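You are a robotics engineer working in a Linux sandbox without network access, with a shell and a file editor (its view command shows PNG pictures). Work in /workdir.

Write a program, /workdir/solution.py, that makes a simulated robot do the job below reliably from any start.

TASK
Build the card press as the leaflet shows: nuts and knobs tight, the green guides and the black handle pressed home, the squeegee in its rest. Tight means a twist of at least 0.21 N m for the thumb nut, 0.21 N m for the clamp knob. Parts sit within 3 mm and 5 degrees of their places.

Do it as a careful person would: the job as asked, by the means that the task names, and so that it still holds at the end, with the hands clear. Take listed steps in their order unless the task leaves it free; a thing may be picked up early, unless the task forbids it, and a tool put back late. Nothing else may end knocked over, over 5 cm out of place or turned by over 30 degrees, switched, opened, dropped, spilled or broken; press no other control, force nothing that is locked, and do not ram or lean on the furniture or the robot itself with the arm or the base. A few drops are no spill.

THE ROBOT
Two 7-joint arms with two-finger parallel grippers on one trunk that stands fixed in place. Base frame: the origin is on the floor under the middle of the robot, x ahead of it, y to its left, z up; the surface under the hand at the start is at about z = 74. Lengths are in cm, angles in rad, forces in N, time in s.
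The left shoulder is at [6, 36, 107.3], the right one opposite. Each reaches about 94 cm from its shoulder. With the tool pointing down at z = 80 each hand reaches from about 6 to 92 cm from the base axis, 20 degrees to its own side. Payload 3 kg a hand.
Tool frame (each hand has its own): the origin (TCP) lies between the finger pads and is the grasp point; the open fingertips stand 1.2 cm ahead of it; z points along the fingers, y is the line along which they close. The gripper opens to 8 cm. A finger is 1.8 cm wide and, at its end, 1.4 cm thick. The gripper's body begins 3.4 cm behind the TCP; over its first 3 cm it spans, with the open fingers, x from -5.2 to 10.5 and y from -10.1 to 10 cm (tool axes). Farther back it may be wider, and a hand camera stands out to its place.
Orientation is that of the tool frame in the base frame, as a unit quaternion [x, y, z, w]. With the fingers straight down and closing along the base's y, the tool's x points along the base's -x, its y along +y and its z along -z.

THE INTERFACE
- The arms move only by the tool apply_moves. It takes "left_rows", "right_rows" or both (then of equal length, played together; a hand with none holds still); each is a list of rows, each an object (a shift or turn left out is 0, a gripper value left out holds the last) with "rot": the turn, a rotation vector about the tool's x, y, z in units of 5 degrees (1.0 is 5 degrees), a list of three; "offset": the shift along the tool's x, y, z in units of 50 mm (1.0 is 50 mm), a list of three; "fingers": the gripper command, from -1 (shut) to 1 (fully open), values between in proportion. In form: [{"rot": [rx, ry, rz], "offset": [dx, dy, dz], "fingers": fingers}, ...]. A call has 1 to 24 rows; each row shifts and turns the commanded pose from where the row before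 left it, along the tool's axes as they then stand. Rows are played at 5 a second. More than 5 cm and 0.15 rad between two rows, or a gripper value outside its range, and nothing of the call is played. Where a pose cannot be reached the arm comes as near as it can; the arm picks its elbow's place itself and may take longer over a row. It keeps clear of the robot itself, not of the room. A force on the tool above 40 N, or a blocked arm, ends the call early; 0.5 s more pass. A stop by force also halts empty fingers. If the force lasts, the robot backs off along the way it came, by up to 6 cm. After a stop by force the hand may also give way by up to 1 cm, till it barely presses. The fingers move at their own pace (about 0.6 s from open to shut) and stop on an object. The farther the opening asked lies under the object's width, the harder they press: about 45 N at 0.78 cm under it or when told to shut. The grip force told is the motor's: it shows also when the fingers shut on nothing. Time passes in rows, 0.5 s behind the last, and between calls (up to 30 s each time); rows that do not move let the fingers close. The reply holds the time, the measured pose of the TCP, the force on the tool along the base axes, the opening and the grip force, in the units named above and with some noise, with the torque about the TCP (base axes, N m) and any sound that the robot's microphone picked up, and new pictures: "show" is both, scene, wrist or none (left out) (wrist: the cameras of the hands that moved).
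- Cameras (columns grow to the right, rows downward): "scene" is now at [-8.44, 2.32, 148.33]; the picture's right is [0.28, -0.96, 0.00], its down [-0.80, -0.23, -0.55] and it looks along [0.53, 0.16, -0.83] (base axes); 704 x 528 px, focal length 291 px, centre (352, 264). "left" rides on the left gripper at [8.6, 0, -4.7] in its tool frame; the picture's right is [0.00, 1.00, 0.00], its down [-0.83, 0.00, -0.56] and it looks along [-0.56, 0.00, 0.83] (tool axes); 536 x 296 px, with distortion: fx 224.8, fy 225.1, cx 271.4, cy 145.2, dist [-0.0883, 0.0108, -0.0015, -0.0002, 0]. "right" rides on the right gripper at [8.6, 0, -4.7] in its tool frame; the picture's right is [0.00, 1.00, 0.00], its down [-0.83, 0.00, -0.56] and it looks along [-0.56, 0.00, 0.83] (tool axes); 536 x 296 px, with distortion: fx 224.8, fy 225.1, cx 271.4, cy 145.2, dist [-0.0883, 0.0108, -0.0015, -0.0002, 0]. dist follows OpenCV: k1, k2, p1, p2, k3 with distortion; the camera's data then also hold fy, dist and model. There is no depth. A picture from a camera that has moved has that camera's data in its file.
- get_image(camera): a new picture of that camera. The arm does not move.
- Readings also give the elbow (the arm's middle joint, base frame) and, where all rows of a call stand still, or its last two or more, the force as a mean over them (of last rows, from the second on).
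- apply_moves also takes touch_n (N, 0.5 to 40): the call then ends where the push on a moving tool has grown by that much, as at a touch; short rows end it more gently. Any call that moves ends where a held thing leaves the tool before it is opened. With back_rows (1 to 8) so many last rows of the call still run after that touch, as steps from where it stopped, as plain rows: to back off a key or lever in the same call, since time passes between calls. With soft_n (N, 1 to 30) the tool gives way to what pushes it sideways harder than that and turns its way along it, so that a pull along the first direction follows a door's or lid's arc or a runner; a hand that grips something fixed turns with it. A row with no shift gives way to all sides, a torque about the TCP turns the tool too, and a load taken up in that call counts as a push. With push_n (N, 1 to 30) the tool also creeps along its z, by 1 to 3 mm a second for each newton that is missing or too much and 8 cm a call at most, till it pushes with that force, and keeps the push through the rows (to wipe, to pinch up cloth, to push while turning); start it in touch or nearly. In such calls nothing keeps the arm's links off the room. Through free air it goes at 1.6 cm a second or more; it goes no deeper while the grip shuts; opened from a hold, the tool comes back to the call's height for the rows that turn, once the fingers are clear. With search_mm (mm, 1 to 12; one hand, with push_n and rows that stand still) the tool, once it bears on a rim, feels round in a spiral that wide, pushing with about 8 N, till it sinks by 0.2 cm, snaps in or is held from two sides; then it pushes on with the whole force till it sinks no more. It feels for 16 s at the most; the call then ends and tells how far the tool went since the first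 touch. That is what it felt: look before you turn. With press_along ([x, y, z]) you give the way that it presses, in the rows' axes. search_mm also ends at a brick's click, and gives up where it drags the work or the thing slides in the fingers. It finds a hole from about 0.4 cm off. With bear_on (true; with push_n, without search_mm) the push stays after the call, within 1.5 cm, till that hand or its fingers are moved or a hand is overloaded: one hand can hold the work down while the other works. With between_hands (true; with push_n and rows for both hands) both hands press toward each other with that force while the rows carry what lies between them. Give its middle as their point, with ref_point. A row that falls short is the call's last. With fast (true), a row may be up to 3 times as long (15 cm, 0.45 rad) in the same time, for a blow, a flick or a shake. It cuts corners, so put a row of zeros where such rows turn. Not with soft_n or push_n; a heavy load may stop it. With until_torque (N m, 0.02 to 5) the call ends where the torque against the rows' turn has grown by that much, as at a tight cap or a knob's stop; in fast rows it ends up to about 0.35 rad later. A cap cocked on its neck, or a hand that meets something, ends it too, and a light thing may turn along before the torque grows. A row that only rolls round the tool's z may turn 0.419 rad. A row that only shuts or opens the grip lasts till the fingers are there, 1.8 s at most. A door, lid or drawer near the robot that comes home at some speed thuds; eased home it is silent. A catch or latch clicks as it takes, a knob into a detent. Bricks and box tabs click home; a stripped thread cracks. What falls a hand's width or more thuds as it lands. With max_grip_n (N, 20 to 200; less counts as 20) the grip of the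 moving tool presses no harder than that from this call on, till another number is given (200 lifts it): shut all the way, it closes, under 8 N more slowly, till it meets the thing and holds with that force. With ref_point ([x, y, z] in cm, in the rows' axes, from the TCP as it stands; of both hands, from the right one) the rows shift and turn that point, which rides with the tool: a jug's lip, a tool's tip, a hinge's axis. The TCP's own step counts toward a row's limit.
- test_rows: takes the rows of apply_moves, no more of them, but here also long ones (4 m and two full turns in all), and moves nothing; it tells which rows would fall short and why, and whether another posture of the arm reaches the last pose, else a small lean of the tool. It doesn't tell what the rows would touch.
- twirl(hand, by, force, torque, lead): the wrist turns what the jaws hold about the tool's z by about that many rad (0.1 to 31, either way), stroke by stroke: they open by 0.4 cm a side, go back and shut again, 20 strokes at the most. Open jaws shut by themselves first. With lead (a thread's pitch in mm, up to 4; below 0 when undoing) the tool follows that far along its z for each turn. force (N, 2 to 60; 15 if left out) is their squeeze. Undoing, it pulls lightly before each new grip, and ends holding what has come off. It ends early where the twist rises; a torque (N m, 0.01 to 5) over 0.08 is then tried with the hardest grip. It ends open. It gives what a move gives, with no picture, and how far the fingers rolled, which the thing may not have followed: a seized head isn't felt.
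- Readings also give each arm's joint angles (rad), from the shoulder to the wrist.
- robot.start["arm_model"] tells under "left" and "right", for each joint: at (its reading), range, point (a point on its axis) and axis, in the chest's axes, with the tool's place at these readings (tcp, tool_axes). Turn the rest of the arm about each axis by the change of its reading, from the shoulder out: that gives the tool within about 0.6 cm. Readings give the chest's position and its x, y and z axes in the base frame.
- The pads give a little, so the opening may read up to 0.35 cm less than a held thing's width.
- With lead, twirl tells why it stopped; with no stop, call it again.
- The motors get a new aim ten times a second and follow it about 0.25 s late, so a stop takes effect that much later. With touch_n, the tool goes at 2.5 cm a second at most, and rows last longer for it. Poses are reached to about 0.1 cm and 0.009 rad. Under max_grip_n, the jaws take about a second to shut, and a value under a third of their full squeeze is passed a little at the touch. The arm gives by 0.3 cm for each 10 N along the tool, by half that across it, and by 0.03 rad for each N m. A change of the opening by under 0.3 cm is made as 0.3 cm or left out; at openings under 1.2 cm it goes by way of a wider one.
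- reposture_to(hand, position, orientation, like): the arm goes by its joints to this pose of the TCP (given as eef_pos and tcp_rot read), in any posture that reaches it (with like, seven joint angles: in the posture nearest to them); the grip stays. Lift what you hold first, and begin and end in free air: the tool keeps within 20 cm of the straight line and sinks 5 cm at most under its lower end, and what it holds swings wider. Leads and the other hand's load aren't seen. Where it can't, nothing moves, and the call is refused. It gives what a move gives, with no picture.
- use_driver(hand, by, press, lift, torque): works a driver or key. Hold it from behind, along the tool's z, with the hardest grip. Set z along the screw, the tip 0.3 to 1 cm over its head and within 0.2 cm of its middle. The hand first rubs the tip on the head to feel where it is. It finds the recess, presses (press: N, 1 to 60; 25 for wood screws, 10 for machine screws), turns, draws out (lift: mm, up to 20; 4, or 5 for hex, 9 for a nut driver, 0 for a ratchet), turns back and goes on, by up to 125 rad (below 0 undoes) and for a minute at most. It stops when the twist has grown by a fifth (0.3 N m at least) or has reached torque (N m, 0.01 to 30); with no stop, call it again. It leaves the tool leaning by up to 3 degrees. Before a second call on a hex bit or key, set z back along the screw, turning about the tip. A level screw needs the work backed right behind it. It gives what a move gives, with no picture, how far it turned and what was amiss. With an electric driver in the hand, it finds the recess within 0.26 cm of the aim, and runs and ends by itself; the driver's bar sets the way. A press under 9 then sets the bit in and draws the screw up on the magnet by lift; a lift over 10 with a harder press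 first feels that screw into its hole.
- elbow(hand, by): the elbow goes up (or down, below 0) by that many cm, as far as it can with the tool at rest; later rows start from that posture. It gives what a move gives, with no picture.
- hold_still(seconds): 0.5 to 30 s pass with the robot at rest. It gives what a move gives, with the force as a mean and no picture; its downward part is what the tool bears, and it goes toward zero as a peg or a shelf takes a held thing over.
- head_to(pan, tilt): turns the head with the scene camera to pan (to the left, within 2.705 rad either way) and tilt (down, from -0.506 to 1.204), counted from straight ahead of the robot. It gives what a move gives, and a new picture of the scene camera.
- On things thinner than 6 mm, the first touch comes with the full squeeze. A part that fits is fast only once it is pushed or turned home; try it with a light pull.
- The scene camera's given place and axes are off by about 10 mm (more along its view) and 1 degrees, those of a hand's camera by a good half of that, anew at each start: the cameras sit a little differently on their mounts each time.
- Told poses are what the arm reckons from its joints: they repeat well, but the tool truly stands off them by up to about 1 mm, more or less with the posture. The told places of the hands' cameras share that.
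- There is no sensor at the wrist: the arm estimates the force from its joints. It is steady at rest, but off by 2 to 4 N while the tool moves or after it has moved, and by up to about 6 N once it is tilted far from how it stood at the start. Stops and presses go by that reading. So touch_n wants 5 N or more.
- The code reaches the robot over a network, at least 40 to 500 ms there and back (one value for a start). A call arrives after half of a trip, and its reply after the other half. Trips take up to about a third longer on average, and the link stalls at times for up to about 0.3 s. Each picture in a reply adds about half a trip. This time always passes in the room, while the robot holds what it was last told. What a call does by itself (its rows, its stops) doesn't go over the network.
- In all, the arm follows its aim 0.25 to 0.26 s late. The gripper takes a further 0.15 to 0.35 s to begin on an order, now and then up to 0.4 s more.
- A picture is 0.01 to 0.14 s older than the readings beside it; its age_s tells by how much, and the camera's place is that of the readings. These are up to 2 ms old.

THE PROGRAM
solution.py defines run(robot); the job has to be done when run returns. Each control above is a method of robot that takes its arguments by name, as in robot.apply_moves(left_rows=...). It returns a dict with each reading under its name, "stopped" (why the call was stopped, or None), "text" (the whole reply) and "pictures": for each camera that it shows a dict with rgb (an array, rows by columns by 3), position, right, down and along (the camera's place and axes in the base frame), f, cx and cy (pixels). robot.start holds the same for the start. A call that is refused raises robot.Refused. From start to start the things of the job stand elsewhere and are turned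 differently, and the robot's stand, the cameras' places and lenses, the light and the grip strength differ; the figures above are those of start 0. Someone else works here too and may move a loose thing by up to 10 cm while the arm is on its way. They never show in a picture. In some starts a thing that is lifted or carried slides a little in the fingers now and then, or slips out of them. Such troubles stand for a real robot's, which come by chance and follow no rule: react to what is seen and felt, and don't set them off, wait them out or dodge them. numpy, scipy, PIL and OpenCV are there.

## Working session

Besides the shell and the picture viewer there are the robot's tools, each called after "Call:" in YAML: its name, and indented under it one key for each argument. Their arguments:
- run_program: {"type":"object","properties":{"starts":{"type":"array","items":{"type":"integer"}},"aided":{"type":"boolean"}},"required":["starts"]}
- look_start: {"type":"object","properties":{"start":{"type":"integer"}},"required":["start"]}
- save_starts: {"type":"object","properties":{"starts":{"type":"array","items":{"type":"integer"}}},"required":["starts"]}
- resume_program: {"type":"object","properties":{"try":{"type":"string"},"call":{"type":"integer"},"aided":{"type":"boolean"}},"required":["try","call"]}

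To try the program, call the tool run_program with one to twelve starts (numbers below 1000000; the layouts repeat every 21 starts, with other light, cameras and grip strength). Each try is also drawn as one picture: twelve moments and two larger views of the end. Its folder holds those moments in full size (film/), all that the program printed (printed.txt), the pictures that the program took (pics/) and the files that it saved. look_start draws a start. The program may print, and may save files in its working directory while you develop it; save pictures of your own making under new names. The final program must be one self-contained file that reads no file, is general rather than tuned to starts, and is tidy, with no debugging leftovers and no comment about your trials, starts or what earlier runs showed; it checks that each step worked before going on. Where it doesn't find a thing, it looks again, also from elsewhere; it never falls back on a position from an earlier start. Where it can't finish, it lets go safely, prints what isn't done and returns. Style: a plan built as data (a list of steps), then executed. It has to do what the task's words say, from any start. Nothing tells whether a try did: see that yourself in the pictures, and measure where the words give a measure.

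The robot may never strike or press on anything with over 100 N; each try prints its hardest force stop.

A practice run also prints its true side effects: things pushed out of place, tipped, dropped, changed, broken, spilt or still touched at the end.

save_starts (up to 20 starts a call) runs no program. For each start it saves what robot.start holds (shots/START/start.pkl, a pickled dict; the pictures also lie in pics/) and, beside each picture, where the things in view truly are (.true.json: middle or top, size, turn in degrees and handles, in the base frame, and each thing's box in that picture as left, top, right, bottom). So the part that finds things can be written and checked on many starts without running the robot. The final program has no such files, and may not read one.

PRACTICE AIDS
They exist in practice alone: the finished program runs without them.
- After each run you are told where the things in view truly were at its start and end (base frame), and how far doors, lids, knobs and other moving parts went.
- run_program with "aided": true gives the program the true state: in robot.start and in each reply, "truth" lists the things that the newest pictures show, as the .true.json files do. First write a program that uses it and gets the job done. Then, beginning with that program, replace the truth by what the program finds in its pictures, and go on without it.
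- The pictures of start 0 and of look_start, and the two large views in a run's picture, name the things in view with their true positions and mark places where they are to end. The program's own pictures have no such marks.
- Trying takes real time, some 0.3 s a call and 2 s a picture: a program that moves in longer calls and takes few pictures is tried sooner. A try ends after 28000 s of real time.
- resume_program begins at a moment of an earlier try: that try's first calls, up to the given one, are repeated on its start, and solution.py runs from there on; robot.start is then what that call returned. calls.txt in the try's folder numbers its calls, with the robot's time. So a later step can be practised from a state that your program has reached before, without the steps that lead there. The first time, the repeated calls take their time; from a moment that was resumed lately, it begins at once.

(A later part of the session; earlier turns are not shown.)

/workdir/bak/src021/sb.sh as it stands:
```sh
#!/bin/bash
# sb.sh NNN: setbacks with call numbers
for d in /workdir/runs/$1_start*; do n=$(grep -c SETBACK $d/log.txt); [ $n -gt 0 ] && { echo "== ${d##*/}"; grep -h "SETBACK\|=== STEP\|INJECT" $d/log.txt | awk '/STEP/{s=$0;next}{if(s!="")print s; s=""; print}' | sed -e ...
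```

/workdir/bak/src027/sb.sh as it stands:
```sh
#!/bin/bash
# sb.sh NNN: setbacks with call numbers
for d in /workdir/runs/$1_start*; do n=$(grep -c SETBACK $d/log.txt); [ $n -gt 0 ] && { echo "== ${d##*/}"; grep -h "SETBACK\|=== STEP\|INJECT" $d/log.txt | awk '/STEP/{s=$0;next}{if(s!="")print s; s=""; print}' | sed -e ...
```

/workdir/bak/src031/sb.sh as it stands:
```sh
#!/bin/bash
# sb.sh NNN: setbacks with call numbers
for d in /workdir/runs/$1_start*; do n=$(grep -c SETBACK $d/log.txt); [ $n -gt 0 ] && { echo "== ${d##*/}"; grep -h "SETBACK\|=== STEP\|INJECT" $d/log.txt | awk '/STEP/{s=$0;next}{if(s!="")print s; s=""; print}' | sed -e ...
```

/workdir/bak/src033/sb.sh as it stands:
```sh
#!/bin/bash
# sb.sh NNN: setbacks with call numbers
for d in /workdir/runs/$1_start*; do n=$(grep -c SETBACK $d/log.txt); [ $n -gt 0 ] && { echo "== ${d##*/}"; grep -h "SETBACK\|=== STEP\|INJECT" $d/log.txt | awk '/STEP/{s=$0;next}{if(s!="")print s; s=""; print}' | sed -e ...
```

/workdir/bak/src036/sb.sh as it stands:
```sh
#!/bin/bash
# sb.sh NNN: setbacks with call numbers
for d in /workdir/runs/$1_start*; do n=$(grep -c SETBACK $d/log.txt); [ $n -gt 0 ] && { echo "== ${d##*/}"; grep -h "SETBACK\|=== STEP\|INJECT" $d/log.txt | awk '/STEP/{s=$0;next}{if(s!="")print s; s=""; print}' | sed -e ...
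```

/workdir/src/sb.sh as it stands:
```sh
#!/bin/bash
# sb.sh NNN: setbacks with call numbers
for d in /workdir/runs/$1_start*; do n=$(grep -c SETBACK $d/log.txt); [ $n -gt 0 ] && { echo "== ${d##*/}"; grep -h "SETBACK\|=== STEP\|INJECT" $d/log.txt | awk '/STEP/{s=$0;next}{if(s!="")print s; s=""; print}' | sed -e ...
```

Call:
run_program:
  starts: [438,442,445,446,447,449,450,453,458,460]
  aided: true

```text
start 438: the program ran to its end; ended at 2127 s after 714 calls; force stops 0; side effects: none; picture: runs/039_start438/film.png
truly, at the start (base frame, cm): bearing block middle [44.1, -1.4, 75.2], turned 67.0 degrees; bearing cover middle [73.8, -25.3, 75.2], turned 119.0 degrees; bearing block middle [63.2, -8.9, 75.9], turned 3.0 degrees; bearing cover middle [54.2, -22.5, 75.3], turned -172.0 degrees; hinge beam middle [56.5, 47.0, 77.1], turned -90.0 degrees; small screen middle [71.0, 47.0, 76.3], turned -90.0 degrees; clamp bar middle [76.0, -11.0, 75.3], turned -90.0 degrees; card squeegee middle [50.0, 47.0, 77.8], turned -90.0 degrees; thumb nut middle [58.0, 0.0, 75.6], turned -90.0 degrees; thumb nut middle [53.9, -4.7, 75.6], turned 67.0 degrees; clamp knob middle [85.5, -18.3, 74.9], turned 86.0 degrees; clamp knob middle [63.7, -24.8, 75.8], turned -96.0 degrees; screen guide middle [44.6, 5.9, 75.1], turned 155.0 degrees; screen guide middle [57.8, -10.7, 76.0], turned 144.0 degrees; screen guide middle [50.7, -28.1, 75.1], turned -29.0 degrees; screen guide middle [68.5, -16.0, 76.0], turned -168.0 degrees
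truly, at the end (base frame, cm): bearing block middle [74.0, 28.6, 77.9], turned -90.0 degrees; bearing cover middle [74.0, 28.5, 79.3], turned -90.0 degrees; bearing block middle [74.0, 7.5, 77.9], turned -90.0 degrees; bearing cover middle [74.0, 7.5, 79.3], turned 90.0 degrees; hinge beam middle [71.6, 17.9, 79.1], turned -90.0 degrees; small screen middle [62.6, 17.9, 78.7], turned -90.0 degrees; clamp bar middle [71.4, 18.0, 79.3], turned 90.0 degrees; card squeegee middle [50.5, 18.1, 79.8], turned -90.0 degrees; thumb nut middle [76.1, 7.5, 80.5], turned 70.0 degrees; thumb nut middle [76.1, 28.5, 80.5], turned 135.0 degrees; clamp knob middle [71.4, 23.4, 80.7], turned -157.0 degrees; clamp knob middle [71.4, 12.4, 80.7], turned 75.0 degrees; screen guide middle [53.8, 12.5, 77.4], turned -134.0 degrees; screen guide middle [58.0, 27.8, 77.4], turned 162.0 degrees; screen guide middle [58.0, 8.2, 77.4], turned -51.0 degrees; screen guide middle [53.8, 23.5, 77.4], turned -9.0 degrees
Setback: the nut is not where it was
The card press is built.

start 442: the program ran to its end; ended at 2406 s after 710 calls; force stops 0; side effects: none; picture: runs/039_start442/film.png
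truly, at the start (base frame, cm): bearing block middle [51.5, -7.0, 75.9], turned -90.0 degrees; bearing cover middle [61.2, -13.1, 75.3], turned 100.0 degrees; bearing block middle [51.5, -13.0, 75.9], turned -90.0 degrees; bearing cover middle [45.8, -37.1, 74.4], turned 41.0 degrees; hinge beam middle [41.5, 42.0, 77.1], turned -90.0 degrees; small screen middle [56.0, 38.6, 76.3], turned -74.0 degrees; clamp bar middle [63.0, -26.6, 75.3], turned 44.0 degrees; card squeegee middle [33.6, 48.7, 77.6], turned 83.0 degrees; thumb nut middle [61.2, -7.4, 75.6], turned 76.0 degrees; thumb nut middle [43.3, -7.1, 75.6], turned -93.0 degrees; clamp knob middle [31.1, -19.4, 75.1], turned -127.0 degrees; clamp knob middle [49.1, -34.9, 74.9], turned -159.0 degrees; screen guide middle [32.9, -8.5, 76.2], turned 16.0 degrees; screen guide middle [41.4, -17.8, 76.0], turned 73.0 degrees; screen guide middle [34.3, -27.1, 76.0], turned 154.0 degrees; screen guide middle [33.2, -31.7, 75.1], turned 172.0 degrees
truly, at the end (base frame, cm): bearing block middle [58.9, 2.4, 77.9], turned 90.0 degrees; bearing cover middle [58.8, 2.4, 79.3], turned -90.0 degrees; bearing block middle [58.8, 23.5, 77.9], turned 90.0 degrees; bearing cover middle [58.8, 23.5, 79.3], turned 90.0 degrees; hinge beam middle [56.5, 13.0, 79.1], turned -90.0 degrees; small screen middle [47.5, 12.9, 78.7], turned -91.0 degrees; clamp bar middle [56.3, 12.9, 79.3], turned 90.0 degrees; card squeegee middle [35.3, 13.1, 79.8], turned -90.0 degrees; thumb nut middle [60.9, 2.5, 80.5], turned 114.0 degrees; thumb nut middle [61.0, 23.5, 80.5], turned 13.0 degrees; clamp knob middle [56.3, 7.5, 80.7], turned -40.0 degrees; clamp knob middle [56.3, 18.5, 80.7], turned 38.0 degrees; screen guide middle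 [42.9, 22.8, 77.4], turned -152.0 degrees; screen guide middle [38.6, 18.5, 77.4], turned 134.0 degrees; screen guide middle [42.8, 3.2, 77.4], turned -16.0 degrees; screen guide middle [38.6, 7.5, 77.4], turned -13.0 degrees
Setback: the block does not lie as it seemed to
The card press is built.

start 445: the program ran to its end; ended at 1791 s after 604 calls; force stops 0; side effects: none; picture: runs/039_start445/film.png
truly, at the start (base frame, cm): bearing block middle [61.5, 3.0, 75.9], turned -90.0 degrees; bearing cover middle [70.9, -18.7, 75.3], turned 176.0 degrees; bearing block middle [63.5, -3.4, 75.9], turned 164.0 degrees; bearing cover middle [55.2, -25.5, 74.4], turned -72.0 degrees; hinge beam middle [52.1, 57.2, 77.1], turned 93.0 degrees; small screen middle [71.2, 56.7, 76.3], turned -171.0 degrees; clamp bar middle [76.8, -4.2, 75.2], turned 170.0 degrees; card squeegee middle [45.0, 52.0, 77.8], turned -90.0 degrees; thumb nut middle [53.0, 5.0, 75.6], turned -90.0 degrees; thumb nut middle [56.9, -1.0, 75.6], turned -92.0 degrees; clamp knob middle [54.6, -10.4, 75.8], turned 49.0 degrees; clamp knob middle [65.4, -19.2, 75.8], turned 158.0 degrees; screen guide middle [39.8, 24.7, 75.1], turned -138.0 degrees; screen guide middle [42.9, -2.2, 76.2], turned 1.0 degrees; screen guide middle [61.8, -10.9, 76.0], turned 115.0 degrees; screen guide middle [77.9, -18.5, 75.1], turned 10.0 degrees
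truly, at the end (base frame, cm): bearing block middle [69.0, 12.6, 77.9], turned -90.0 degrees; bearing cover middle [68.9, 33.6, 79.3], turned 90.0 degrees; bearing block middle [68.9, 33.6, 77.9], turned -89.0 degrees; bearing cover middle [68.9, 12.6, 79.3], turned -90.0 degrees; hinge beam middle [66.6, 23.0, 79.1], turned -90.0 degrees; small screen middle [57.5, 23.0, 78.7], turned -90.0 degrees; clamp bar middle [66.4, 22.9, 79.3], turned -90.0 degrees; card squeegee middle [45.5, 23.0, 79.8], turned -89.0 degrees; thumb nut middle [71.0, 33.6, 80.5], turned -115.0 degrees; thumb nut middle [71.1, 12.6, 80.5], turned -138.0 degrees; clamp knob middle [66.4, 17.5, 80.7], turned -110.0 degrees; clamp knob middle [66.4, 28.5, 80.7], turned 4.0 degrees; screen guide middle [53.0, 13.2, 77.4], turned 171.0 degrees; screen guide middle [52.9, 32.8, 77.4], turned -11.0 degrees; screen guide middle [48.7, 28.5, 77.4], turned 33.0 degrees; screen guide middle [48.8, 17.5, 77.4], turned 115.0 degrees
The card press is built.

start 446: the program ran to its end; ended at 2123 s after 720 calls; force stops 0; side effects: none; picture: runs/039_start446/film.png
truly, at the start (base frame, cm): bearing block middle [53.0, 4.1, 75.9], turned -4.0 degrees; bearing cover middle [51.0, -4.2, 75.3], turned 143.0 degrees; bearing block middle [55.0, -21.6, 75.6], turned 15.0 degrees; bearing cover middle [39.8, -12.2, 75.3], turned -179.0 degrees; hinge beam middle [41.5, 52.0, 77.1], turned -90.0 degrees; small screen middle [58.9, 61.0, 76.3], turned 56.0 degrees; clamp bar middle [71.7, -6.6, 74.9], turned -143.0 degrees; card squeegee middle [33.0, 51.5, 77.6], turned 95.0 degrees; thumb nut middle [30.5, 1.0, 75.3], turned -97.0 degrees; thumb nut middle [43.0, -0.5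, 75.6], turned -90.0 degrees; clamp knob middle [48.0, -18.1, 75.8], turned 3.0 degrees; clamp knob middle [36.9, -21.0, 75.3], turned -120.0 degrees; screen guide middle [29.9, 13.2, 75.1], turned -123.0 degrees; screen guide middle [33.3, -14.4, 76.0], turned -169.0 degrees; screen guide middle [30.3, -16.3, 75.1], turned 138.0 degrees; screen guide middle [42.8, -23.0, 75.1], turned 134.0 degrees
truly, at the end (base frame, cm): bearing block middle [58.9, 33.4, 77.9], turned 90.0 degrees; bearing cover middle [59.0, 12.5, 79.3], turned 90.0 degrees; bearing block middle [58.9, 12.5, 77.9], turned 90.0 degrees; bearing cover middle [59.0, 33.5, 79.3], turned -90.0 degrees; hinge beam middle [56.5, 22.9, 79.1], turned -90.0 degrees; small screen middle [47.5, 23.0, 78.7], turned -91.0 degrees; clamp bar middle [56.3, 22.9, 79.3], turned -91.0 degrees; card squeegee middle [35.4, 23.1, 79.8], turned -90.0 degrees; thumb nut middle [61.0, 33.5, 80.5], turned -86.0 degrees; thumb nut middle [61.0, 12.5, 80.5], turned 90.0 degrees; clamp knob middle [56.3, 17.4, 80.7], turned -22.0 degrees; clamp knob middle [56.3, 28.4, 80.7], turned -35.0 degrees; screen guide middle [38.7, 28.5, 77.4], turned 7.0 degrees; screen guide middle [42.9, 13.2, 77.4], turned -54.0 degrees; screen guide middle [38.7, 17.5, 77.4], turned 31.0 degrees; screen guide middle [42.9, 32.8, 77.4], turned -108.0 degrees
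Setback: the block is not where it was
Setback: the knob is not in the fingers
The card press is built.

start 447: the program ran to its end; ended at 2972 s after 1117 calls; force stops 0; side effects: none; picture: runs/039_start447/film.png
truly, at the start (base frame, cm): bearing block middle [53.3, 1.7, 75.9], turned 87.0 degrees; bearing cover middle [47.7, -16.6, 75.3], turned -16.0 degrees; bearing block middle [41.1, -27.3, 75.0], turned -80.0 degrees; bearing cover middle [28.5, -26.1, 75.1], turned -28.0 degrees; hinge beam middle [36.5, 47.0, 77.1], turned -90.0 degrees; small screen middle [51.0, 47.0, 76.3], turned -90.0 degrees; clamp bar middle [60.5, -11.9, 75.3], turned -143.0 degrees; card squeegee middle [30.0, 47.0, 77.8], turned -90.0 degrees; thumb nut middle [26.1, -5.0, 74.9], turned 111.0 degrees; thumb nut middle [42.6, -6.1, 75.6], turned -101.0 degrees; clamp knob middle [37.0, -14.5, 75.8], turned 53.0 degrees; clamp knob middle [47.6, -26.8, 75.3], turned -5.0 degrees; screen guide middle [25.1, 2.6, 75.3], turned 130.0 degrees; screen guide middle [28.1, -14.9, 76.0], turned 167.0 degrees; screen guide middle [48.6, -9.8, 76.0], turned 16.0 degrees; screen guide middle [31.0, -19.7, 76.8], turned -90.0 degrees
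truly, at the end (base frame, cm): bearing block middle [53.9, 7.5, 77.9], turned 90.0 degrees; bearing cover middle [53.9, 7.5, 79.3], turned -90.0 degrees; bearing block middle [53.8, 28.5, 77.9], turned -89.0 degrees; bearing cover middle [53.8, 28.5, 79.3], turned -90.0 degrees; hinge beam middle [51.4, 18.0, 79.1], turned -90.0 degrees; small screen middle [42.3, 18.0, 78.7], turned -90.0 degrees; clamp bar middle [51.2, 18.0, 79.3], turned -90.0 degrees; card squeegee middle [48.8, 49.8, 79.9], turned -173.0 degrees; thumb nut middle [55.9, 28.5, 80.5], turned -150.0 degrees; thumb nut middle [55.9, 7.5, 80.5], turned 147.0 degrees; clamp knob middle [51.2, 12.5, 80.7], turned 83.0 degrees; clamp knob middle [51.2, 23.5, 80.7], turned 0.0 degrees; screen guide middle [33.6, 23.5, 77.4], turned 64.0 degrees; screen guide middle [37.8, 8.2, 77.4], turned -172.0 degrees; screen guide middle [33.6, 12.5, 77.4], turned 21.0 degrees; screen guide middle [37.8, 27.8, 77.4], turned -76.0 degrees
Setback: the beam is not in the fingers
Setback: the screen is not where it was
Setback: the left hand did not get there: stopped in row 4 (left hand): the held thing left the tool; the commanded pose is now the measured one
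Setback: the squeegee is not where it was
Setback: the squeegee is not where it was
Setback: the squeegee is not where it was
Setback: the squeegee is not where it was
Setback: the squeegee is not where it was
Setback: the squeegee is not where it was
Setback: the squeegee is not where it was
Setback: the squeegee is not where it was
Setback: the squeegee is not where it was
Not done: squeegee

start 449: the program ran to its end; ended at 2363 s after 753 calls; force stops 1, the hardest at 40 N; side effects: none; picture: runs/039_start449/film.png
truly, at the start (base frame, cm): bearing block middle [71.5, 3.0, 75.9], turned -90.0 degrees; bearing cover middle [51.9, -14.9, 75.3], turned -143.0 degrees; bearing block middle [90.8, -10.0, 75.0], turned 71.0 degrees; bearing cover middle [64.2, -18.0, 75.3], turned 109.0 degrees; hinge beam middle [64.5, 52.8, 77.1], turned 81.0 degrees; small screen middle [82.6, 58.1, 76.3], turned -38.0 degrees; clamp bar middle [81.0, -6.0, 75.3], turned -90.0 degrees; card squeegee middle [52.1, 49.5, 77.6], turned 84.0 degrees; thumb nut middle [76.0, -1.8, 75.6], turned 178.0 degrees; thumb nut middle [63.0, -0.5, 75.6], turned -90.0 degrees; clamp knob middle [74.6, -26.5, 74.9], turned -56.0 degrees; clamp knob middle [68.9, -24.9, 74.9], turned -147.0 degrees; screen guide middle [62.5, 4.7, 76.0], turned -84.0 degrees; screen guide middle [69.5, -4.2, 76.0], turned 120.0 degrees; screen guide middle [60.7, -11.8, 76.0], turned -155.0 degrees; screen guide middle [55.3, -24.7, 75.1], turned -138.0 degrees
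truly, at the end (base frame, cm): bearing block middle [78.9, 12.5, 77.9], turned -90.0 degrees; bearing cover middle [78.9, 33.5, 79.3], turned -90.0 degrees; bearing block middle [78.9, 33.5, 77.9], turned -90.0 degrees; bearing cover middle [79.0, 12.5, 79.3], turned 90.0 degrees; hinge beam middle [76.5, 22.8, 79.1], turned -90.0 degrees; small screen middle [67.5, 22.9, 78.7], turned -90.0 degrees; clamp bar middle [76.3, 22.7, 79.3], turned -90.0 degrees; card squeegee middle [55.4, 23.1, 79.8], turned -90.0 degrees; thumb nut middle [81.0, 33.4, 80.5], turned 0.0 degrees; thumb nut middle [81.0, 12.4, 80.5], turned 61.0 degrees; clamp knob middle [76.3, 17.3, 80.7], turned 74.0 degrees; clamp knob middle [76.3, 28.3, 80.7], turned -179.0 degrees; screen guide middle [62.9, 32.8, 77.4], turned -121.0 degrees; screen guide middle [58.7, 17.5, 77.4], turned -14.0 degrees; screen guide middle [58.7, 28.5, 77.4], turned -178.0 degrees; screen guide middle [62.9, 13.2, 77.4], turned -161.0 degrees
Setback: the handle is not where it was
The card press is built.

start 450: the program ran to its end; ended at 1876 s after 590 calls; force stops 0; side effects: none; picture: runs/039_start450/film.png
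truly, at the start (base frame, cm): bearing block middle [46.8, 5.6, 75.9], turned -60.0 degrees; bearing cover middle [63.5, -15.5, 74.4], turned 142.0 degrees; bearing block middle [52.3, -26.0, 75.0], turned -21.0 degrees; bearing cover middle [65.6, -4.9, 74.4], turned 164.0 degrees; hinge beam middle [36.5, 52.0, 77.1], turned -90.0 degrees; small screen middle [56.1, 58.0, 76.3], turned -21.0 degrees; clamp bar middle [56.0, -6.0, 75.3], turned -90.0 degrees; card squeegee middle [30.0, 52.0, 77.8], turned -90.0 degrees; thumb nut middle [38.0, 5.0, 75.6], turned -90.0 degrees; thumb nut middle [36.3, -0.2, 75.6], turned -53.0 degrees; clamp knob middle [39.0, -11.8, 75.8], turned -61.0 degrees; clamp knob middle [47.9, -16.5, 75.8], turned -30.0 degrees; screen guide middle [62.1, 5.1, 75.3], turned 4.0 degrees; screen guide middle [25.5, -14.6, 75.3], turned -124.0 degrees; screen guide middle [31.7, -25.3, 75.1], turned -109.0 degrees; screen guide middle [25.3, -0.6, 75.1], turned 92.0 degrees
truly, at the end (base frame, cm): bearing block middle [53.9, 12.4, 77.9], turned 90.0 degrees; bearing cover middle [53.9, 33.5, 79.3], turned 90.0 degrees; bearing block middle [53.9, 33.4, 77.9], turned 90.0 degrees; bearing cover middle [53.9, 12.5, 79.3], turned 90.0 degrees; hinge beam middle [51.5, 23.0, 79.1], turned -90.0 degrees; small screen middle [42.5, 23.1, 78.7], turned -90.0 degrees; clamp bar middle [51.4, 22.9, 79.3], turned -90.0 degrees; card squeegee middle [30.5, 23.1, 79.8], turned 90.0 degrees; thumb nut middle [56.0, 12.5, 80.5], turned -174.0 degrees; thumb nut middle [56.1, 33.5, 80.5], turned 8.0 degrees; clamp knob middle [51.3, 17.5, 80.7], turned -136.0 degrees; clamp knob middle [51.3, 28.5, 80.7], turned -58.0 degrees; screen guide middle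 [38.0, 32.8, 77.4], turned -33.0 degrees; screen guide middle [33.8, 28.5, 77.4], turned 66.0 degrees; screen guide middle [37.9, 13.2, 77.4], turned -157.0 degrees; screen guide middle [33.8, 17.5, 77.4], turned 27.0 degrees
The card press is built.

start 453: the program ran to its end; ended at 1857 s after 588 calls; force stops 0; side effects: none; picture: runs/039_start453/film.png
truly, at the start (base frame, cm): bearing block middle [46.5, -7.0, 75.9], turned -90.0 degrees; bearing cover middle [45.9, -13.1, 75.3], turned -1.0 degrees; bearing block middle [74.5, -13.1, 75.0], turned 35.0 degrees; bearing cover middle [47.9, -22.0, 75.3], turned 95.0 degrees; hinge beam middle [36.5, 42.0, 77.1], turned -90.0 degrees; small screen middle [53.0, 48.4, 76.3], turned 24.0 degrees; clamp bar middle [56.0, -16.0, 75.3], turned -90.0 degrees; card squeegee middle [25.5, 45.5, 76.8], turned 103.0 degrees; thumb nut middle [54.2, -3.7, 75.6], turned 176.0 degrees; thumb nut middle [39.7, -3.6, 75.6], turned 75.0 degrees; clamp knob middle [28.1, -12.2, 75.8], turned 121.0 degrees; clamp knob middle [29.6, -35.0, 74.9], turned -128.0 degrees; screen guide middle [28.7, -3.7, 76.0], turned 157.0 degrees; screen guide middle [39.8, -31.4, 75.4], turned -66.0 degrees; screen guide middle [40.1, -38.0, 75.1], turned -117.0 degrees; screen guide middle [52.1, -32.7, 75.1], turned -131.0 degrees
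truly, at the end (base frame, cm): bearing block middle [53.9, 2.5, 77.9], turned -90.0 degrees; bearing cover middle [53.8, 23.5, 79.3], turned 90.0 degrees; bearing block middle [53.9, 23.6, 77.9], turned -90.0 degrees; bearing cover middle [53.9, 2.5, 79.3], turned -90.0 degrees; hinge beam middle [51.5, 13.0, 79.1], turned -90.0 degrees; small screen middle [42.6, 13.1, 78.7], turned -90.0 degrees; clamp bar middle [51.2, 13.0, 79.3], turned -90.0 degrees; card squeegee middle [30.4, 12.9, 79.8], turned -91.0 degrees; thumb nut middle [56.0, 2.5, 80.5], turned -156.0 degrees; thumb nut middle [56.0, 23.5, 80.5], turned -138.0 degrees; clamp knob middle [51.3, 7.5, 80.7], turned -68.0 degrees; clamp knob middle [51.3, 18.5, 80.7], turned 136.0 degrees; screen guide middle [33.7, 7.5, 77.4], turned -10.0 degrees; screen guide middle [37.9, 22.8, 77.4], turned -172.0 degrees; screen guide middle [33.7, 18.5, 77.4], turned 48.0 degrees; screen guide middle [37.9, 3.2, 77.4], turned -90.0 degrees
The card press is built.

start 458: the program ran to its end; ended at 2200 s after 701 calls; force stops 0; side effects: none; picture: runs/039_start458/film.png
truly, at the start (base frame, cm): bearing block middle [71.8, 10.3, 75.4], turned -8.0 degrees; bearing cover middle [50.6, -26.9, 74.9], turned -107.0 degrees; bearing block middle [56.5, -8.0, 75.9], turned -90.0 degrees; bearing cover middle [56.6, -16.2, 75.3], turned -19.0 degrees; hinge beam middle [46.1, 48.7, 77.1], turned -92.0 degrees; small screen middle [62.0, 50.4, 76.3], turned -170.0 degrees; clamp bar middle [69.3, -20.4, 75.3], turned -72.0 degrees; card squeegee middle [40.0, 47.0, 77.8], turned -90.0 degrees; thumb nut middle [37.9, -3.8, 75.6], turned -76.0 degrees; thumb nut middle [45.5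, -5.1, 75.6], turned -99.0 degrees; clamp knob middle [34.9, -10.7, 74.9], turned 152.0 degrees; clamp knob middle [39.2, -25.9, 75.2], turned 120.0 degrees; screen guide middle [68.1, -4.1, 76.0], turned -5.0 degrees; screen guide middle [49.5, -12.0, 76.0], turned -76.0 degrees; screen guide middle [59.5, -26.7, 75.1], turned -12.0 degrees; screen guide middle [37.6, -21.2, 76.0], turned -87.0 degrees
truly, at the end (base frame, cm): bearing block middle [63.9, 28.5, 77.9], turned -90.0 degrees; bearing cover middle [64.0, 28.5, 79.3], turned -90.0 degrees; bearing block middle [63.9, 7.5, 77.9], turned -90.0 degrees; bearing cover middle [63.8, 7.5, 79.3], turned 90.0 degrees; hinge beam middle [61.5, 17.9, 79.1], turned -90.0 degrees; small screen middle [52.5, 18.1, 78.7], turned -91.0 degrees; clamp bar middle [61.3, 17.9, 79.3], turned -91.0 degrees; card squeegee middle [40.4, 18.2, 79.8], turned 90.0 degrees; thumb nut middle [66.0, 28.5, 80.5], turned 1.0 degrees; thumb nut middle [66.0, 7.5, 80.5], turned 132.0 degrees; clamp knob middle [61.2, 12.4, 80.7], turned -137.0 degrees; clamp knob middle [61.3, 23.4, 80.7], turned -172.0 degrees; screen guide middle [47.9, 8.2, 77.4], turned -70.0 degrees; screen guide middle [47.9, 27.8, 77.4], turned 175.0 degrees; screen guide middle [43.7, 12.6, 77.4], turned -9.0 degrees; screen guide middle [43.7, 23.6, 77.4], turned -171.0 degrees
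Setback: the cover does not go in
The card press is built.

start 460: the program ran to its end; ended at 1845 s after 639 calls; force stops 1, the hardest at 40 N; side effects: none; picture: runs/039_start460/film.png
truly, at the start (base frame, cm): bearing block middle [45.1, 6.2, 75.9], turned -158.0 degrees; bearing cover middle [54.0, -17.4, 75.0], turned 169.0 degrees; bearing block middle [50.4, -0.7, 75.9], turned -172.0 degrees; bearing cover middle [38.6, -22.4, 74.4], turned -158.0 degrees; hinge beam middle [46.5, 57.0, 77.1], turned -90.0 degrees; small screen middle [66.1, 61.9, 76.3], turned 154.0 degrees; clamp bar middle [71.0, -3.4, 75.2], turned -5.0 degrees; card squeegee middle [40.0, 57.0, 77.8], turned -90.0 degrees; thumb nut middle [68.5, 6.9, 75.6], turned -69.0 degrees; thumb nut middle [35.7, 19.3, 74.9], turned 149.0 degrees; clamp knob middle [35.8, -5.8, 75.0], turned 166.0 degrees; clamp knob middle [36.1, 1.8, 75.0], turned -168.0 degrees; screen guide middle [38.0, 9.7, 76.0], turned 25.0 degrees; screen guide middle [45.2, -6.7, 76.0], turned 82.0 degrees; screen guide middle [34.9, -12.4, 75.1], turned -126.0 degrees; screen guide middle [58.4, -10.3, 76.0], turned -178.0 degrees
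truly, at the end (base frame, cm): bearing block middle [64.0, 38.4, 77.9], turned -90.0 degrees; bearing cover middle [64.0, 38.4, 79.3], turned -91.0 degrees; bearing block middle [63.9, 17.4, 77.9], turned -90.0 degrees; bearing cover middle [63.9, 17.4, 79.3], turned -90.0 degrees; hinge beam middle [61.6, 27.8, 79.1], turned -90.0 degrees; small screen middle [52.5, 27.9, 78.7], turned -90.0 degrees; clamp bar middle [61.3, 27.8, 79.3], turned -90.0 degrees; card squeegee middle [40.4, 28.1, 79.8], turned -90.0 degrees; thumb nut middle [66.0, 17.4, 80.5], turned 25.0 degrees; thumb nut middle [66.1, 38.4, 80.5], turned -19.0 degrees; clamp knob middle [61.3, 22.3, 80.7], turned -92.0 degrees; clamp knob middle [61.4, 33.3, 80.7], turned -91.0 degrees; screen guide middle [47.9, 37.8, 77.4], turned 155.0 degrees; screen guide middle [47.9, 18.2, 77.4], turned 138.0 degrees; screen guide middle [43.7, 22.5, 77.4], turned -22.0 degrees; screen guide middle [43.7, 33.5, 77.4], turned 137.0 degrees
Setback: the nut does not go in
The card press is built.
```

```bash
cd /workdir/src && ./sb.sh 039 | tail -60; cat ../runs/039_start447/printed.txt | tail -40
```

```text
== 039_start438
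240 # 6 nut|245 nut is not where it was|
== 039_start442
89 # 1 block|95 block does not lie as it seemed to|
== 039_start446
88 # 1 block|92 block is not where it was
580 # 14 knob|593 knob is not in the fingers|
== 039_start447
113 # 2 beam|124 beam is not in the fingers
445 # 11 screen|450 screen is not where it was
658 # 16 squeegee|674 DROP|9x 741 squeegee is not where it was|
== 039_start449
642 # 15 handle|646 handle is not where it was|
== 039_start458
155 # 4 cover|172 cover does not go in|
== 039_start460
202 # 6 nut|239 nut does not go in|
Setback: the beam is not in the fingers
Setback: the screen is not where it was
Setback: the left hand did not get there: stopped in row 4 (left hand): the held thing left the tool; the commanded pose is now the measured one
Setback: the squeegee is not where it was
Setback: the squeegee is not where it was
Setback: the squeegee is not where it was
Setback: the squeegee is not where it was
Setback: the squeegee is not where it was
Setback: the squeegee is not where it was
Setback: the squeegee is not where it was
Setback: the squeegee is not where it was
Setback: the squeegee is not where it was
Not done: squeegee
```

```bash
cd /workdir/src && cat f_world.py
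```

```text
# ---------------------------------------------------------------- the workplace

ANY_FLOOR = np.array([0.6, -TABLE_TOP, 1.8 - TABLE_TOP])
MAT_SHADE = np.array([0.4, 0.45, 0.445])


def rough_base(light, xs, ys, z):
    """How well and where the white base shows in a level picture of lightness."""
    return best_match(light, xs, ys, z, (17, 19), lambda x, y: (abs(x) < 14.5) & (abs(y) < 13.5), range(-30, 31, 2))


def guide_hole_pixels(view, base, doubt):
    """Pairs of a guide hole and its place in the view, for a base that may be off by that many cm."""
    grey = view.rgb.mean(2)
    ground = cv2.morphologyEx(grey, cv2.MORPH_CLOSE, np.ones((23, 23), np.uint8))
    _, _, stats, spots = cv2.connectedComponentsWithStats((grey < 0.72 * ground).astype(np.uint8))
    places = view.at_height(spots, base[2, 3])
    expected = np.pi * (0.44 * view.focal[0] / ((places - view.eye) @ view.pose[:3, 2])) ** 2
    round_ = (abs(np.log(stats[:, 4] / expected)) < 0.9) & (stats[:, 4] > 0.55 * stats[:, 2] * stats[:, 3])
    spots, places = spots[round_], places[round_]
    offsets = places[:, None] - carry(base, GUIDE_HOLES)
    best = []
    for shift in offsets[length(offsets) < doubt]:
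        misses = length(offsets - shift)
        pairs = [(hole, spots[column.argmin()]) for hole, column in zip(GUIDE_HOLES, misses.T) if column.min() < 1.5]
        best = max(best, pairs, key=len)
    return best if len(best) >= 3 else []


def white_point(views, base):
    """What a camera sees as white: the base's face or, where that is overexposed, what the mat tells."""
    def median(xs, ys, z):
        points = carry(base, level_points(xs, ys, z).reshape(-1, 3))
        return np.median(np.vstack([view.colours(points) for view in views]), 0)
    white = median(range(-9, 7), range(-11, 12), 0)
    return white if white.max() < 240 else median(range(-14, 15), np.r_[-25:-16, 17:26], MAT_TOP) / MAT_SHADE


class Workplace(Scene):
    """The scene, and the two arms that move in it and look at it."""

    def __init__(self, robot):
        super().__init__()
        self.robot = robot
        self.arms = [Arm(robot, hand) for hand in HANDS]
        self.shifts = itertools.cycle((4, -4, 8, -7))

    def other(self, arm):
        return self.arms[arm is self.arms[0]]

    def park(self, arm):
        """Take the arm out to its own side."""
        spot = [arm.shoulder[0] + 34, arm.shoulder[1] + arm.side * 30 + 8, self.table + 30]
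        if length(arm.aim[:3, 3] - spot) > 2:
            arm.travel(pose(spot, tool_turn(0)), self.heights())

    def go(self, arm, target, width=None):
        """Send one hand to a pose, after the other has made room."""
        other = self.other(arm)
        nearest = min(arm.side * target[1, 3], arm.side * arm.aim[1, 3])
        if nearest - arm.side * other.aim[1, 3] < 45:
            self.park(other)
        arm.travel(target, self.heights(), width)

    def look_at(self, arm, spot, distance, yaw, pitch, unlike=()):
        """Take the view of a spot that comes nearest to the one asked and differs from some others."""
        camera = arm.mount @ arm.correction
        options = np.array(list(itertools.product(range(-180, 180, 15), (-30, -20, -10, 0, 10, 20, 30), (0, 4, 9, 16))))
        rots = turn(np.outer(yaw + options[:, 0], Z)) @ turn(np.outer(options[:, 1], Y)) @ DOWN
        tools = np.array([pose(spot - rot @ carry(camera, Z * (distance + more)), rot)
                          for rot, more in zip(rots, options[:, 2])])
        heights = self.heights()
        cost = abs(options[:, 0]) / 30 + abs(options[:, 1] - pitch) / 15 + options[:, 2] / 3
        sight = spot + unit((tools @ camera)[:, None, :3, 3] - spot) * np.arange(2, 9, 0.5)[:, None]
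        cost += arm.strain(tools, heights) + 4 * ramp((heights.height(sight, 0.45) - sight[..., 2]).max(1), -1, 0.5)
        cost[heights.headroom(tools, np.vstack([PALM_POINTS, finger_points(8)]), 1.5) < 1.2] = np.inf
        for view in unlike:
            cost += 6 * ramp(angle(sight[:, 0] - spot, view.eye - spot), 45, 10)
        if cost.min() == np.inf:
            raise Setback(f"the {arm.hand} camera cannot see that place")
        self.go(arm, tools[cost.argmin()], None if arm.load else 8)
        return arm.look()

    def nearer_arm(self, spot):
        return min(self.arms, key=lambda arm: length(arm.shoulder - spot))

    def find_base(self):
        """Place the base roughly with the scene camera, then by its holes with a hand camera."""
        picture = self.robot.start["pictures"]["scene"]
        grid = np.arange(15, 105, 0.5), np.arange(-60, 90, 0.5), TABLE_HEIGHT - TABLE_TOP
        for pan in (0.2, 0.6, -0.3, 0.2):
            view = View(picture)
            match, base = rough_base(np.log(view.sample(view.project(level_points(*grid))).min(-1).clip(5)), *grid)
            dbg('rough base', match, P(base))
            if match > 0.45:
                self.set_fixtures(base, base @ pose([11, 0, TABLE_TOP]))
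                view = self.look_at(self.arms[0], carry(base, [-6, 0, 0]), 28, 0, 10)
                holes = guide_hole_pixels(view, base, 12)
                if holes:
                    base = shifted(base, np.mean([view.at_height(pixel, base[2, 3])[0] - carry(base, hole)
                                                  for hole, pixel in holes], 0))
                    return self.set_fixtures(base, base @ pose([16, 0, TABLE_TOP]))
            for arm in self.arms:
                arm.move(pose(arm.shoulder + [36, 20 * arm.side, 5], DOWN), 20)
            picture = self.robot.head_to(pan=pan, tilt=0.9)["pictures"]["scene"]
        raise Setback("the base of the press is not to be seen")

    def calibrate(self):
        """Look at the base from several sides and then at the whole table; solve for the base's pose,
        and for how each camera sits and what it sees as white."""
        shots = []
        for arm in self.arms:
            for yaw, pitch, distance, x in ((0, 0, 27, -3), (-40, 10, 21, -6), (0, 30, 22, -5), (40, -20, 20, -7),
                                            (80, 30, 20, -6), (130, 0, 21, -6)):
                view = self.look_at(arm, carry(self.base, [x, 0, 0]), distance, -arm.side * yaw, pitch)
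                shots.append((arm, view, guide_hole_pixels(view, self.base, 4.5)))
            arm.white = white_point([view for taker, view, _ in shots if taker is arm], self.base)
        if any(sum(bool(holes) for taker, _, holes in shots if taker is arm) < 3 for arm in self.arms):
            raise Setback("the holes of the base are not to be seen")
        self.solve_cameras(shots)
        self.first_survey = self.survey()
        self.solve_cameras(shots + [(arm, view, guide_hole_pixels(view, self.base, 0.6))
                                    for arm, view in self.first_survey])

    def survey(self, shift=0):
        """Views from above of the whole table, each with the arm that took it."""
        shots = []
        for arm, columns in zip(self.arms[::-1], ((-10, -26, -42), (42, 26, 10))):
            for number, y in enumerate(columns):
                for x in (-14, 2, 18)[::1 - 2 * (number % 2)]:
                    spot = carry(self.mat, [x + shift, y + arm.side * shift, MAT_TOP])
                    shots.append((arm, self.look_at(arm, spot, 27, 0, 20)))
        return shots

    def solve_cameras(self, shots):
        state = [arm.correction for arm in self.arms] + [self.base]

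        def apply(step):
            moved = [nudged(matrix, part) for matrix, part in zip(state, step.reshape(3, 6))]
            for arm, view, _ in shots:
                view.pose = view.told @ moved[self.arms.index(arm)]
            return moved

        def hole_misses(step):
            base = apply(step)[2]
            return np.concatenate([view.project(carry(base, hole)) - pixel
                                   for _, view, holes in shots for hole, pixel in holes])

        def edge_misses(step):
            base = apply(step)[2]
            return np.concatenate([trace.misses(base) for trace in traces])
        spread = np.r_[np.full(15, 2.0), 1e-4, 1e-4, 3]
        for scale in (20, 5, 1.5, 1):
            state = apply(robust_step(hole_misses, 1.0, scale, np.zeros(18), spread))
        for reach in (3, 2, 1.5):
            traces = [Trace(view, BASE, state[2], reach) for _, view, _ in shots]
            weights = np.concatenate([t.weights * (1 + 3 * BASE.marked[t.index]) for t in traces])
            state = apply(robust_step(edge_misses, weights, 0.5 * reach, np.zeros(18), spread))
        dbg('calibrated', P(state[2]), [len(h) for _, _, h in shots], [round(float(edge_score(BASE, state[2], [v])), 2) for _, v, _ in shots], difference(np.eye(4), state[0]), difference(np.eye(4), state[1]))
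        if edge_score(BASE, state[2], [view for _, view, _ in shots]) < 0.45:
            raise Setback("the pictures of the base do not agree")
        for arm, correction in zip(self.arms, state):
            arm.correction = correction
        self.set_fixtures(state[2], state[2] @ inverse(self.base) @ self.leaflet)

    def overview(self, shots, earlier=()):
        return Overview([view for _, view in shots], self.mat[:2, 3], [view for _, view in earlier])

    def take_stock(self, overview, floors):
        """Look in an overview for all loose parts whose places are not known, then closely at doubtful finds."""
        doubtful = []
        for kind in KINDS.values():
            missing = [part for part in self.parts if part.kind is kind and part.pose is None]
            finds = self.search(kind, overview, floors, missing) if missing else []
            dbg('found', kind.name, len(missing), *['%.2f %s;' % (s, P(a)) for s, a in finds[:len(missing) + 2]]) if missing else 0
            spares = [at for score, at in finds[len(missing):len(missing) + 3] if score > 0.15]
            for part, (score, at) in zip(missing, finds):
                part.pose = at if score > 0.15 else None
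                if 0.15 < score < (0.35 if kind.vivid else 0.55):
                    doubtful.append((part, spares))
        for part, spares in doubtful:
            while not self.confirm(part) and spares:
                part.pose = spares.pop(0)

    def confirm(self, part):
        try:
            self.measure(part, self.look_around(self.nearer_arm(part.pose[:3, 3]), part, 0))
        except Setback:
            part.pose = None
        return part.pose is not None

    def review(self):
        """Repeat the first survey: follow the base, forget what has gone, and find what is missing."""
        shots = []
        for arm, view in self.first_survey:
            self.go(arm, view.told @ inverse(arm.mount), 8)
            shots.append((arm, arm.look()))
        overview, top = self.overview(shots, self.first_survey), self.base[2, 3]
        _, guess = rough_base(colour_map("pale", overview.level(top)), overview.xs, overview.ys, top)
        self.track_base([view for view in overview.views if length((view.eye - self.base[:3, 3])[:2]) < 25], guess)
        for part in self.parts:
            if part.pose is not None and not part.seated \
                    and rating(part.kind, part.pose, overview.nearest(part.pose[:3, 3]), self.solids(part)) < 0.36:
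                part.forget()
        self.take_stock(overview, self.table + ANY_FLOOR)

    def look_again(self, parts):
        """Survey the table from elsewhere if any of these parts is missing. Tells whether all are known."""
        if any(part.pose is None for part in parts):
            self.take_stock(self.overview(self.survey(next(self.shifts))), self.table + ANY_FLOOR)
        return all(part.pose is not None for part in parts)

    def measure(self, part, views):
        """Fit a part anew to close views. If they do not show it there, its place is unknown again."""
        kind, others = part.kind, self.solids(part)
        guesses = [part.pose] + (hull_guesses(kind, part.pose[:3, 3], views, others) if kind.vivid else [])
        score, at = self.best_fit(kind, guesses, views, others)
        dbg_measure(self, part, score, at, views, others)
        if score < (0.27 if kind.vivid else 0.36):
            part.forget()
            raise Setback(f"the {kind.name} is not where it was")
        part.pose = at

    def look_around(self, arm, part, yaw):
        """Close views of a part from both sides of this yaw of the tool."""
        spot = carry(part.pose, part.kind.middle)
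        yaws = sorted((yaw - 50, yaw + 50), key=lambda turned: abs(wrap(turned - heading(-arm.aim[:3, 0]))))
        views = []
        for turned in yaws:
            views.append(self.look_at(arm, spot, 11 + part.kind.shape.radius, turned, 0, views))
        return views

    def support(self, base, views):
        """How much the views show of the base, and of all that is seated on it, if it were at this pose."""
        things = [(part.kind.shape, part.pose, self.solids(part)) for part in self.parts if part.seated]
        return sum(Trace(view, shape, base @ inverse(self.base) @ at, 1.5, others).support.sum()
                   for shape, at, others in [(BASE, self.base, self.part_solids()), *things] for view in views)

    def track_base(self, views, guess=None):
        """Measure the base anew if enough of it shows: a light push slides it on its mat."""
        others, fits = self.part_solids(), []
        if max(Trace(view, BASE, self.base, 1.5, others).share for view in views) < 0.11:
            return
        far = (self.base, 0.3) if guess is None else (guess, 1)
        for start, doubt, reaches in ((self.base, 0.3, (3, 2, 1.5)), (*far, (9, 6, 4, 3, 2, 1.5))):
            start = pose(np.r_[start[:2, 3], self.mat[2, 3]], start)
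            fits.append(fit(BASE, start, views, reaches, (doubt, doubt, 0.01, 1e-3, 1e-3, doubt), others))
        scores = [edge_score(BASE, base, views, others) for base in fits]
        slid = int(scores[1] > scores[0] + 0.05 and self.support(fits[1], views) > self.support(fits[0], views))
        dbg('track', np.array(scores), difference(self.base, fits[slid]), scores[1] > scores[0] + 0.05 and [self.support(f, views) for f in fits])
        if scores[slid] < 0.45:
            raise Setback("the base is not where it was")
        self.set_base(fits[slid])
```

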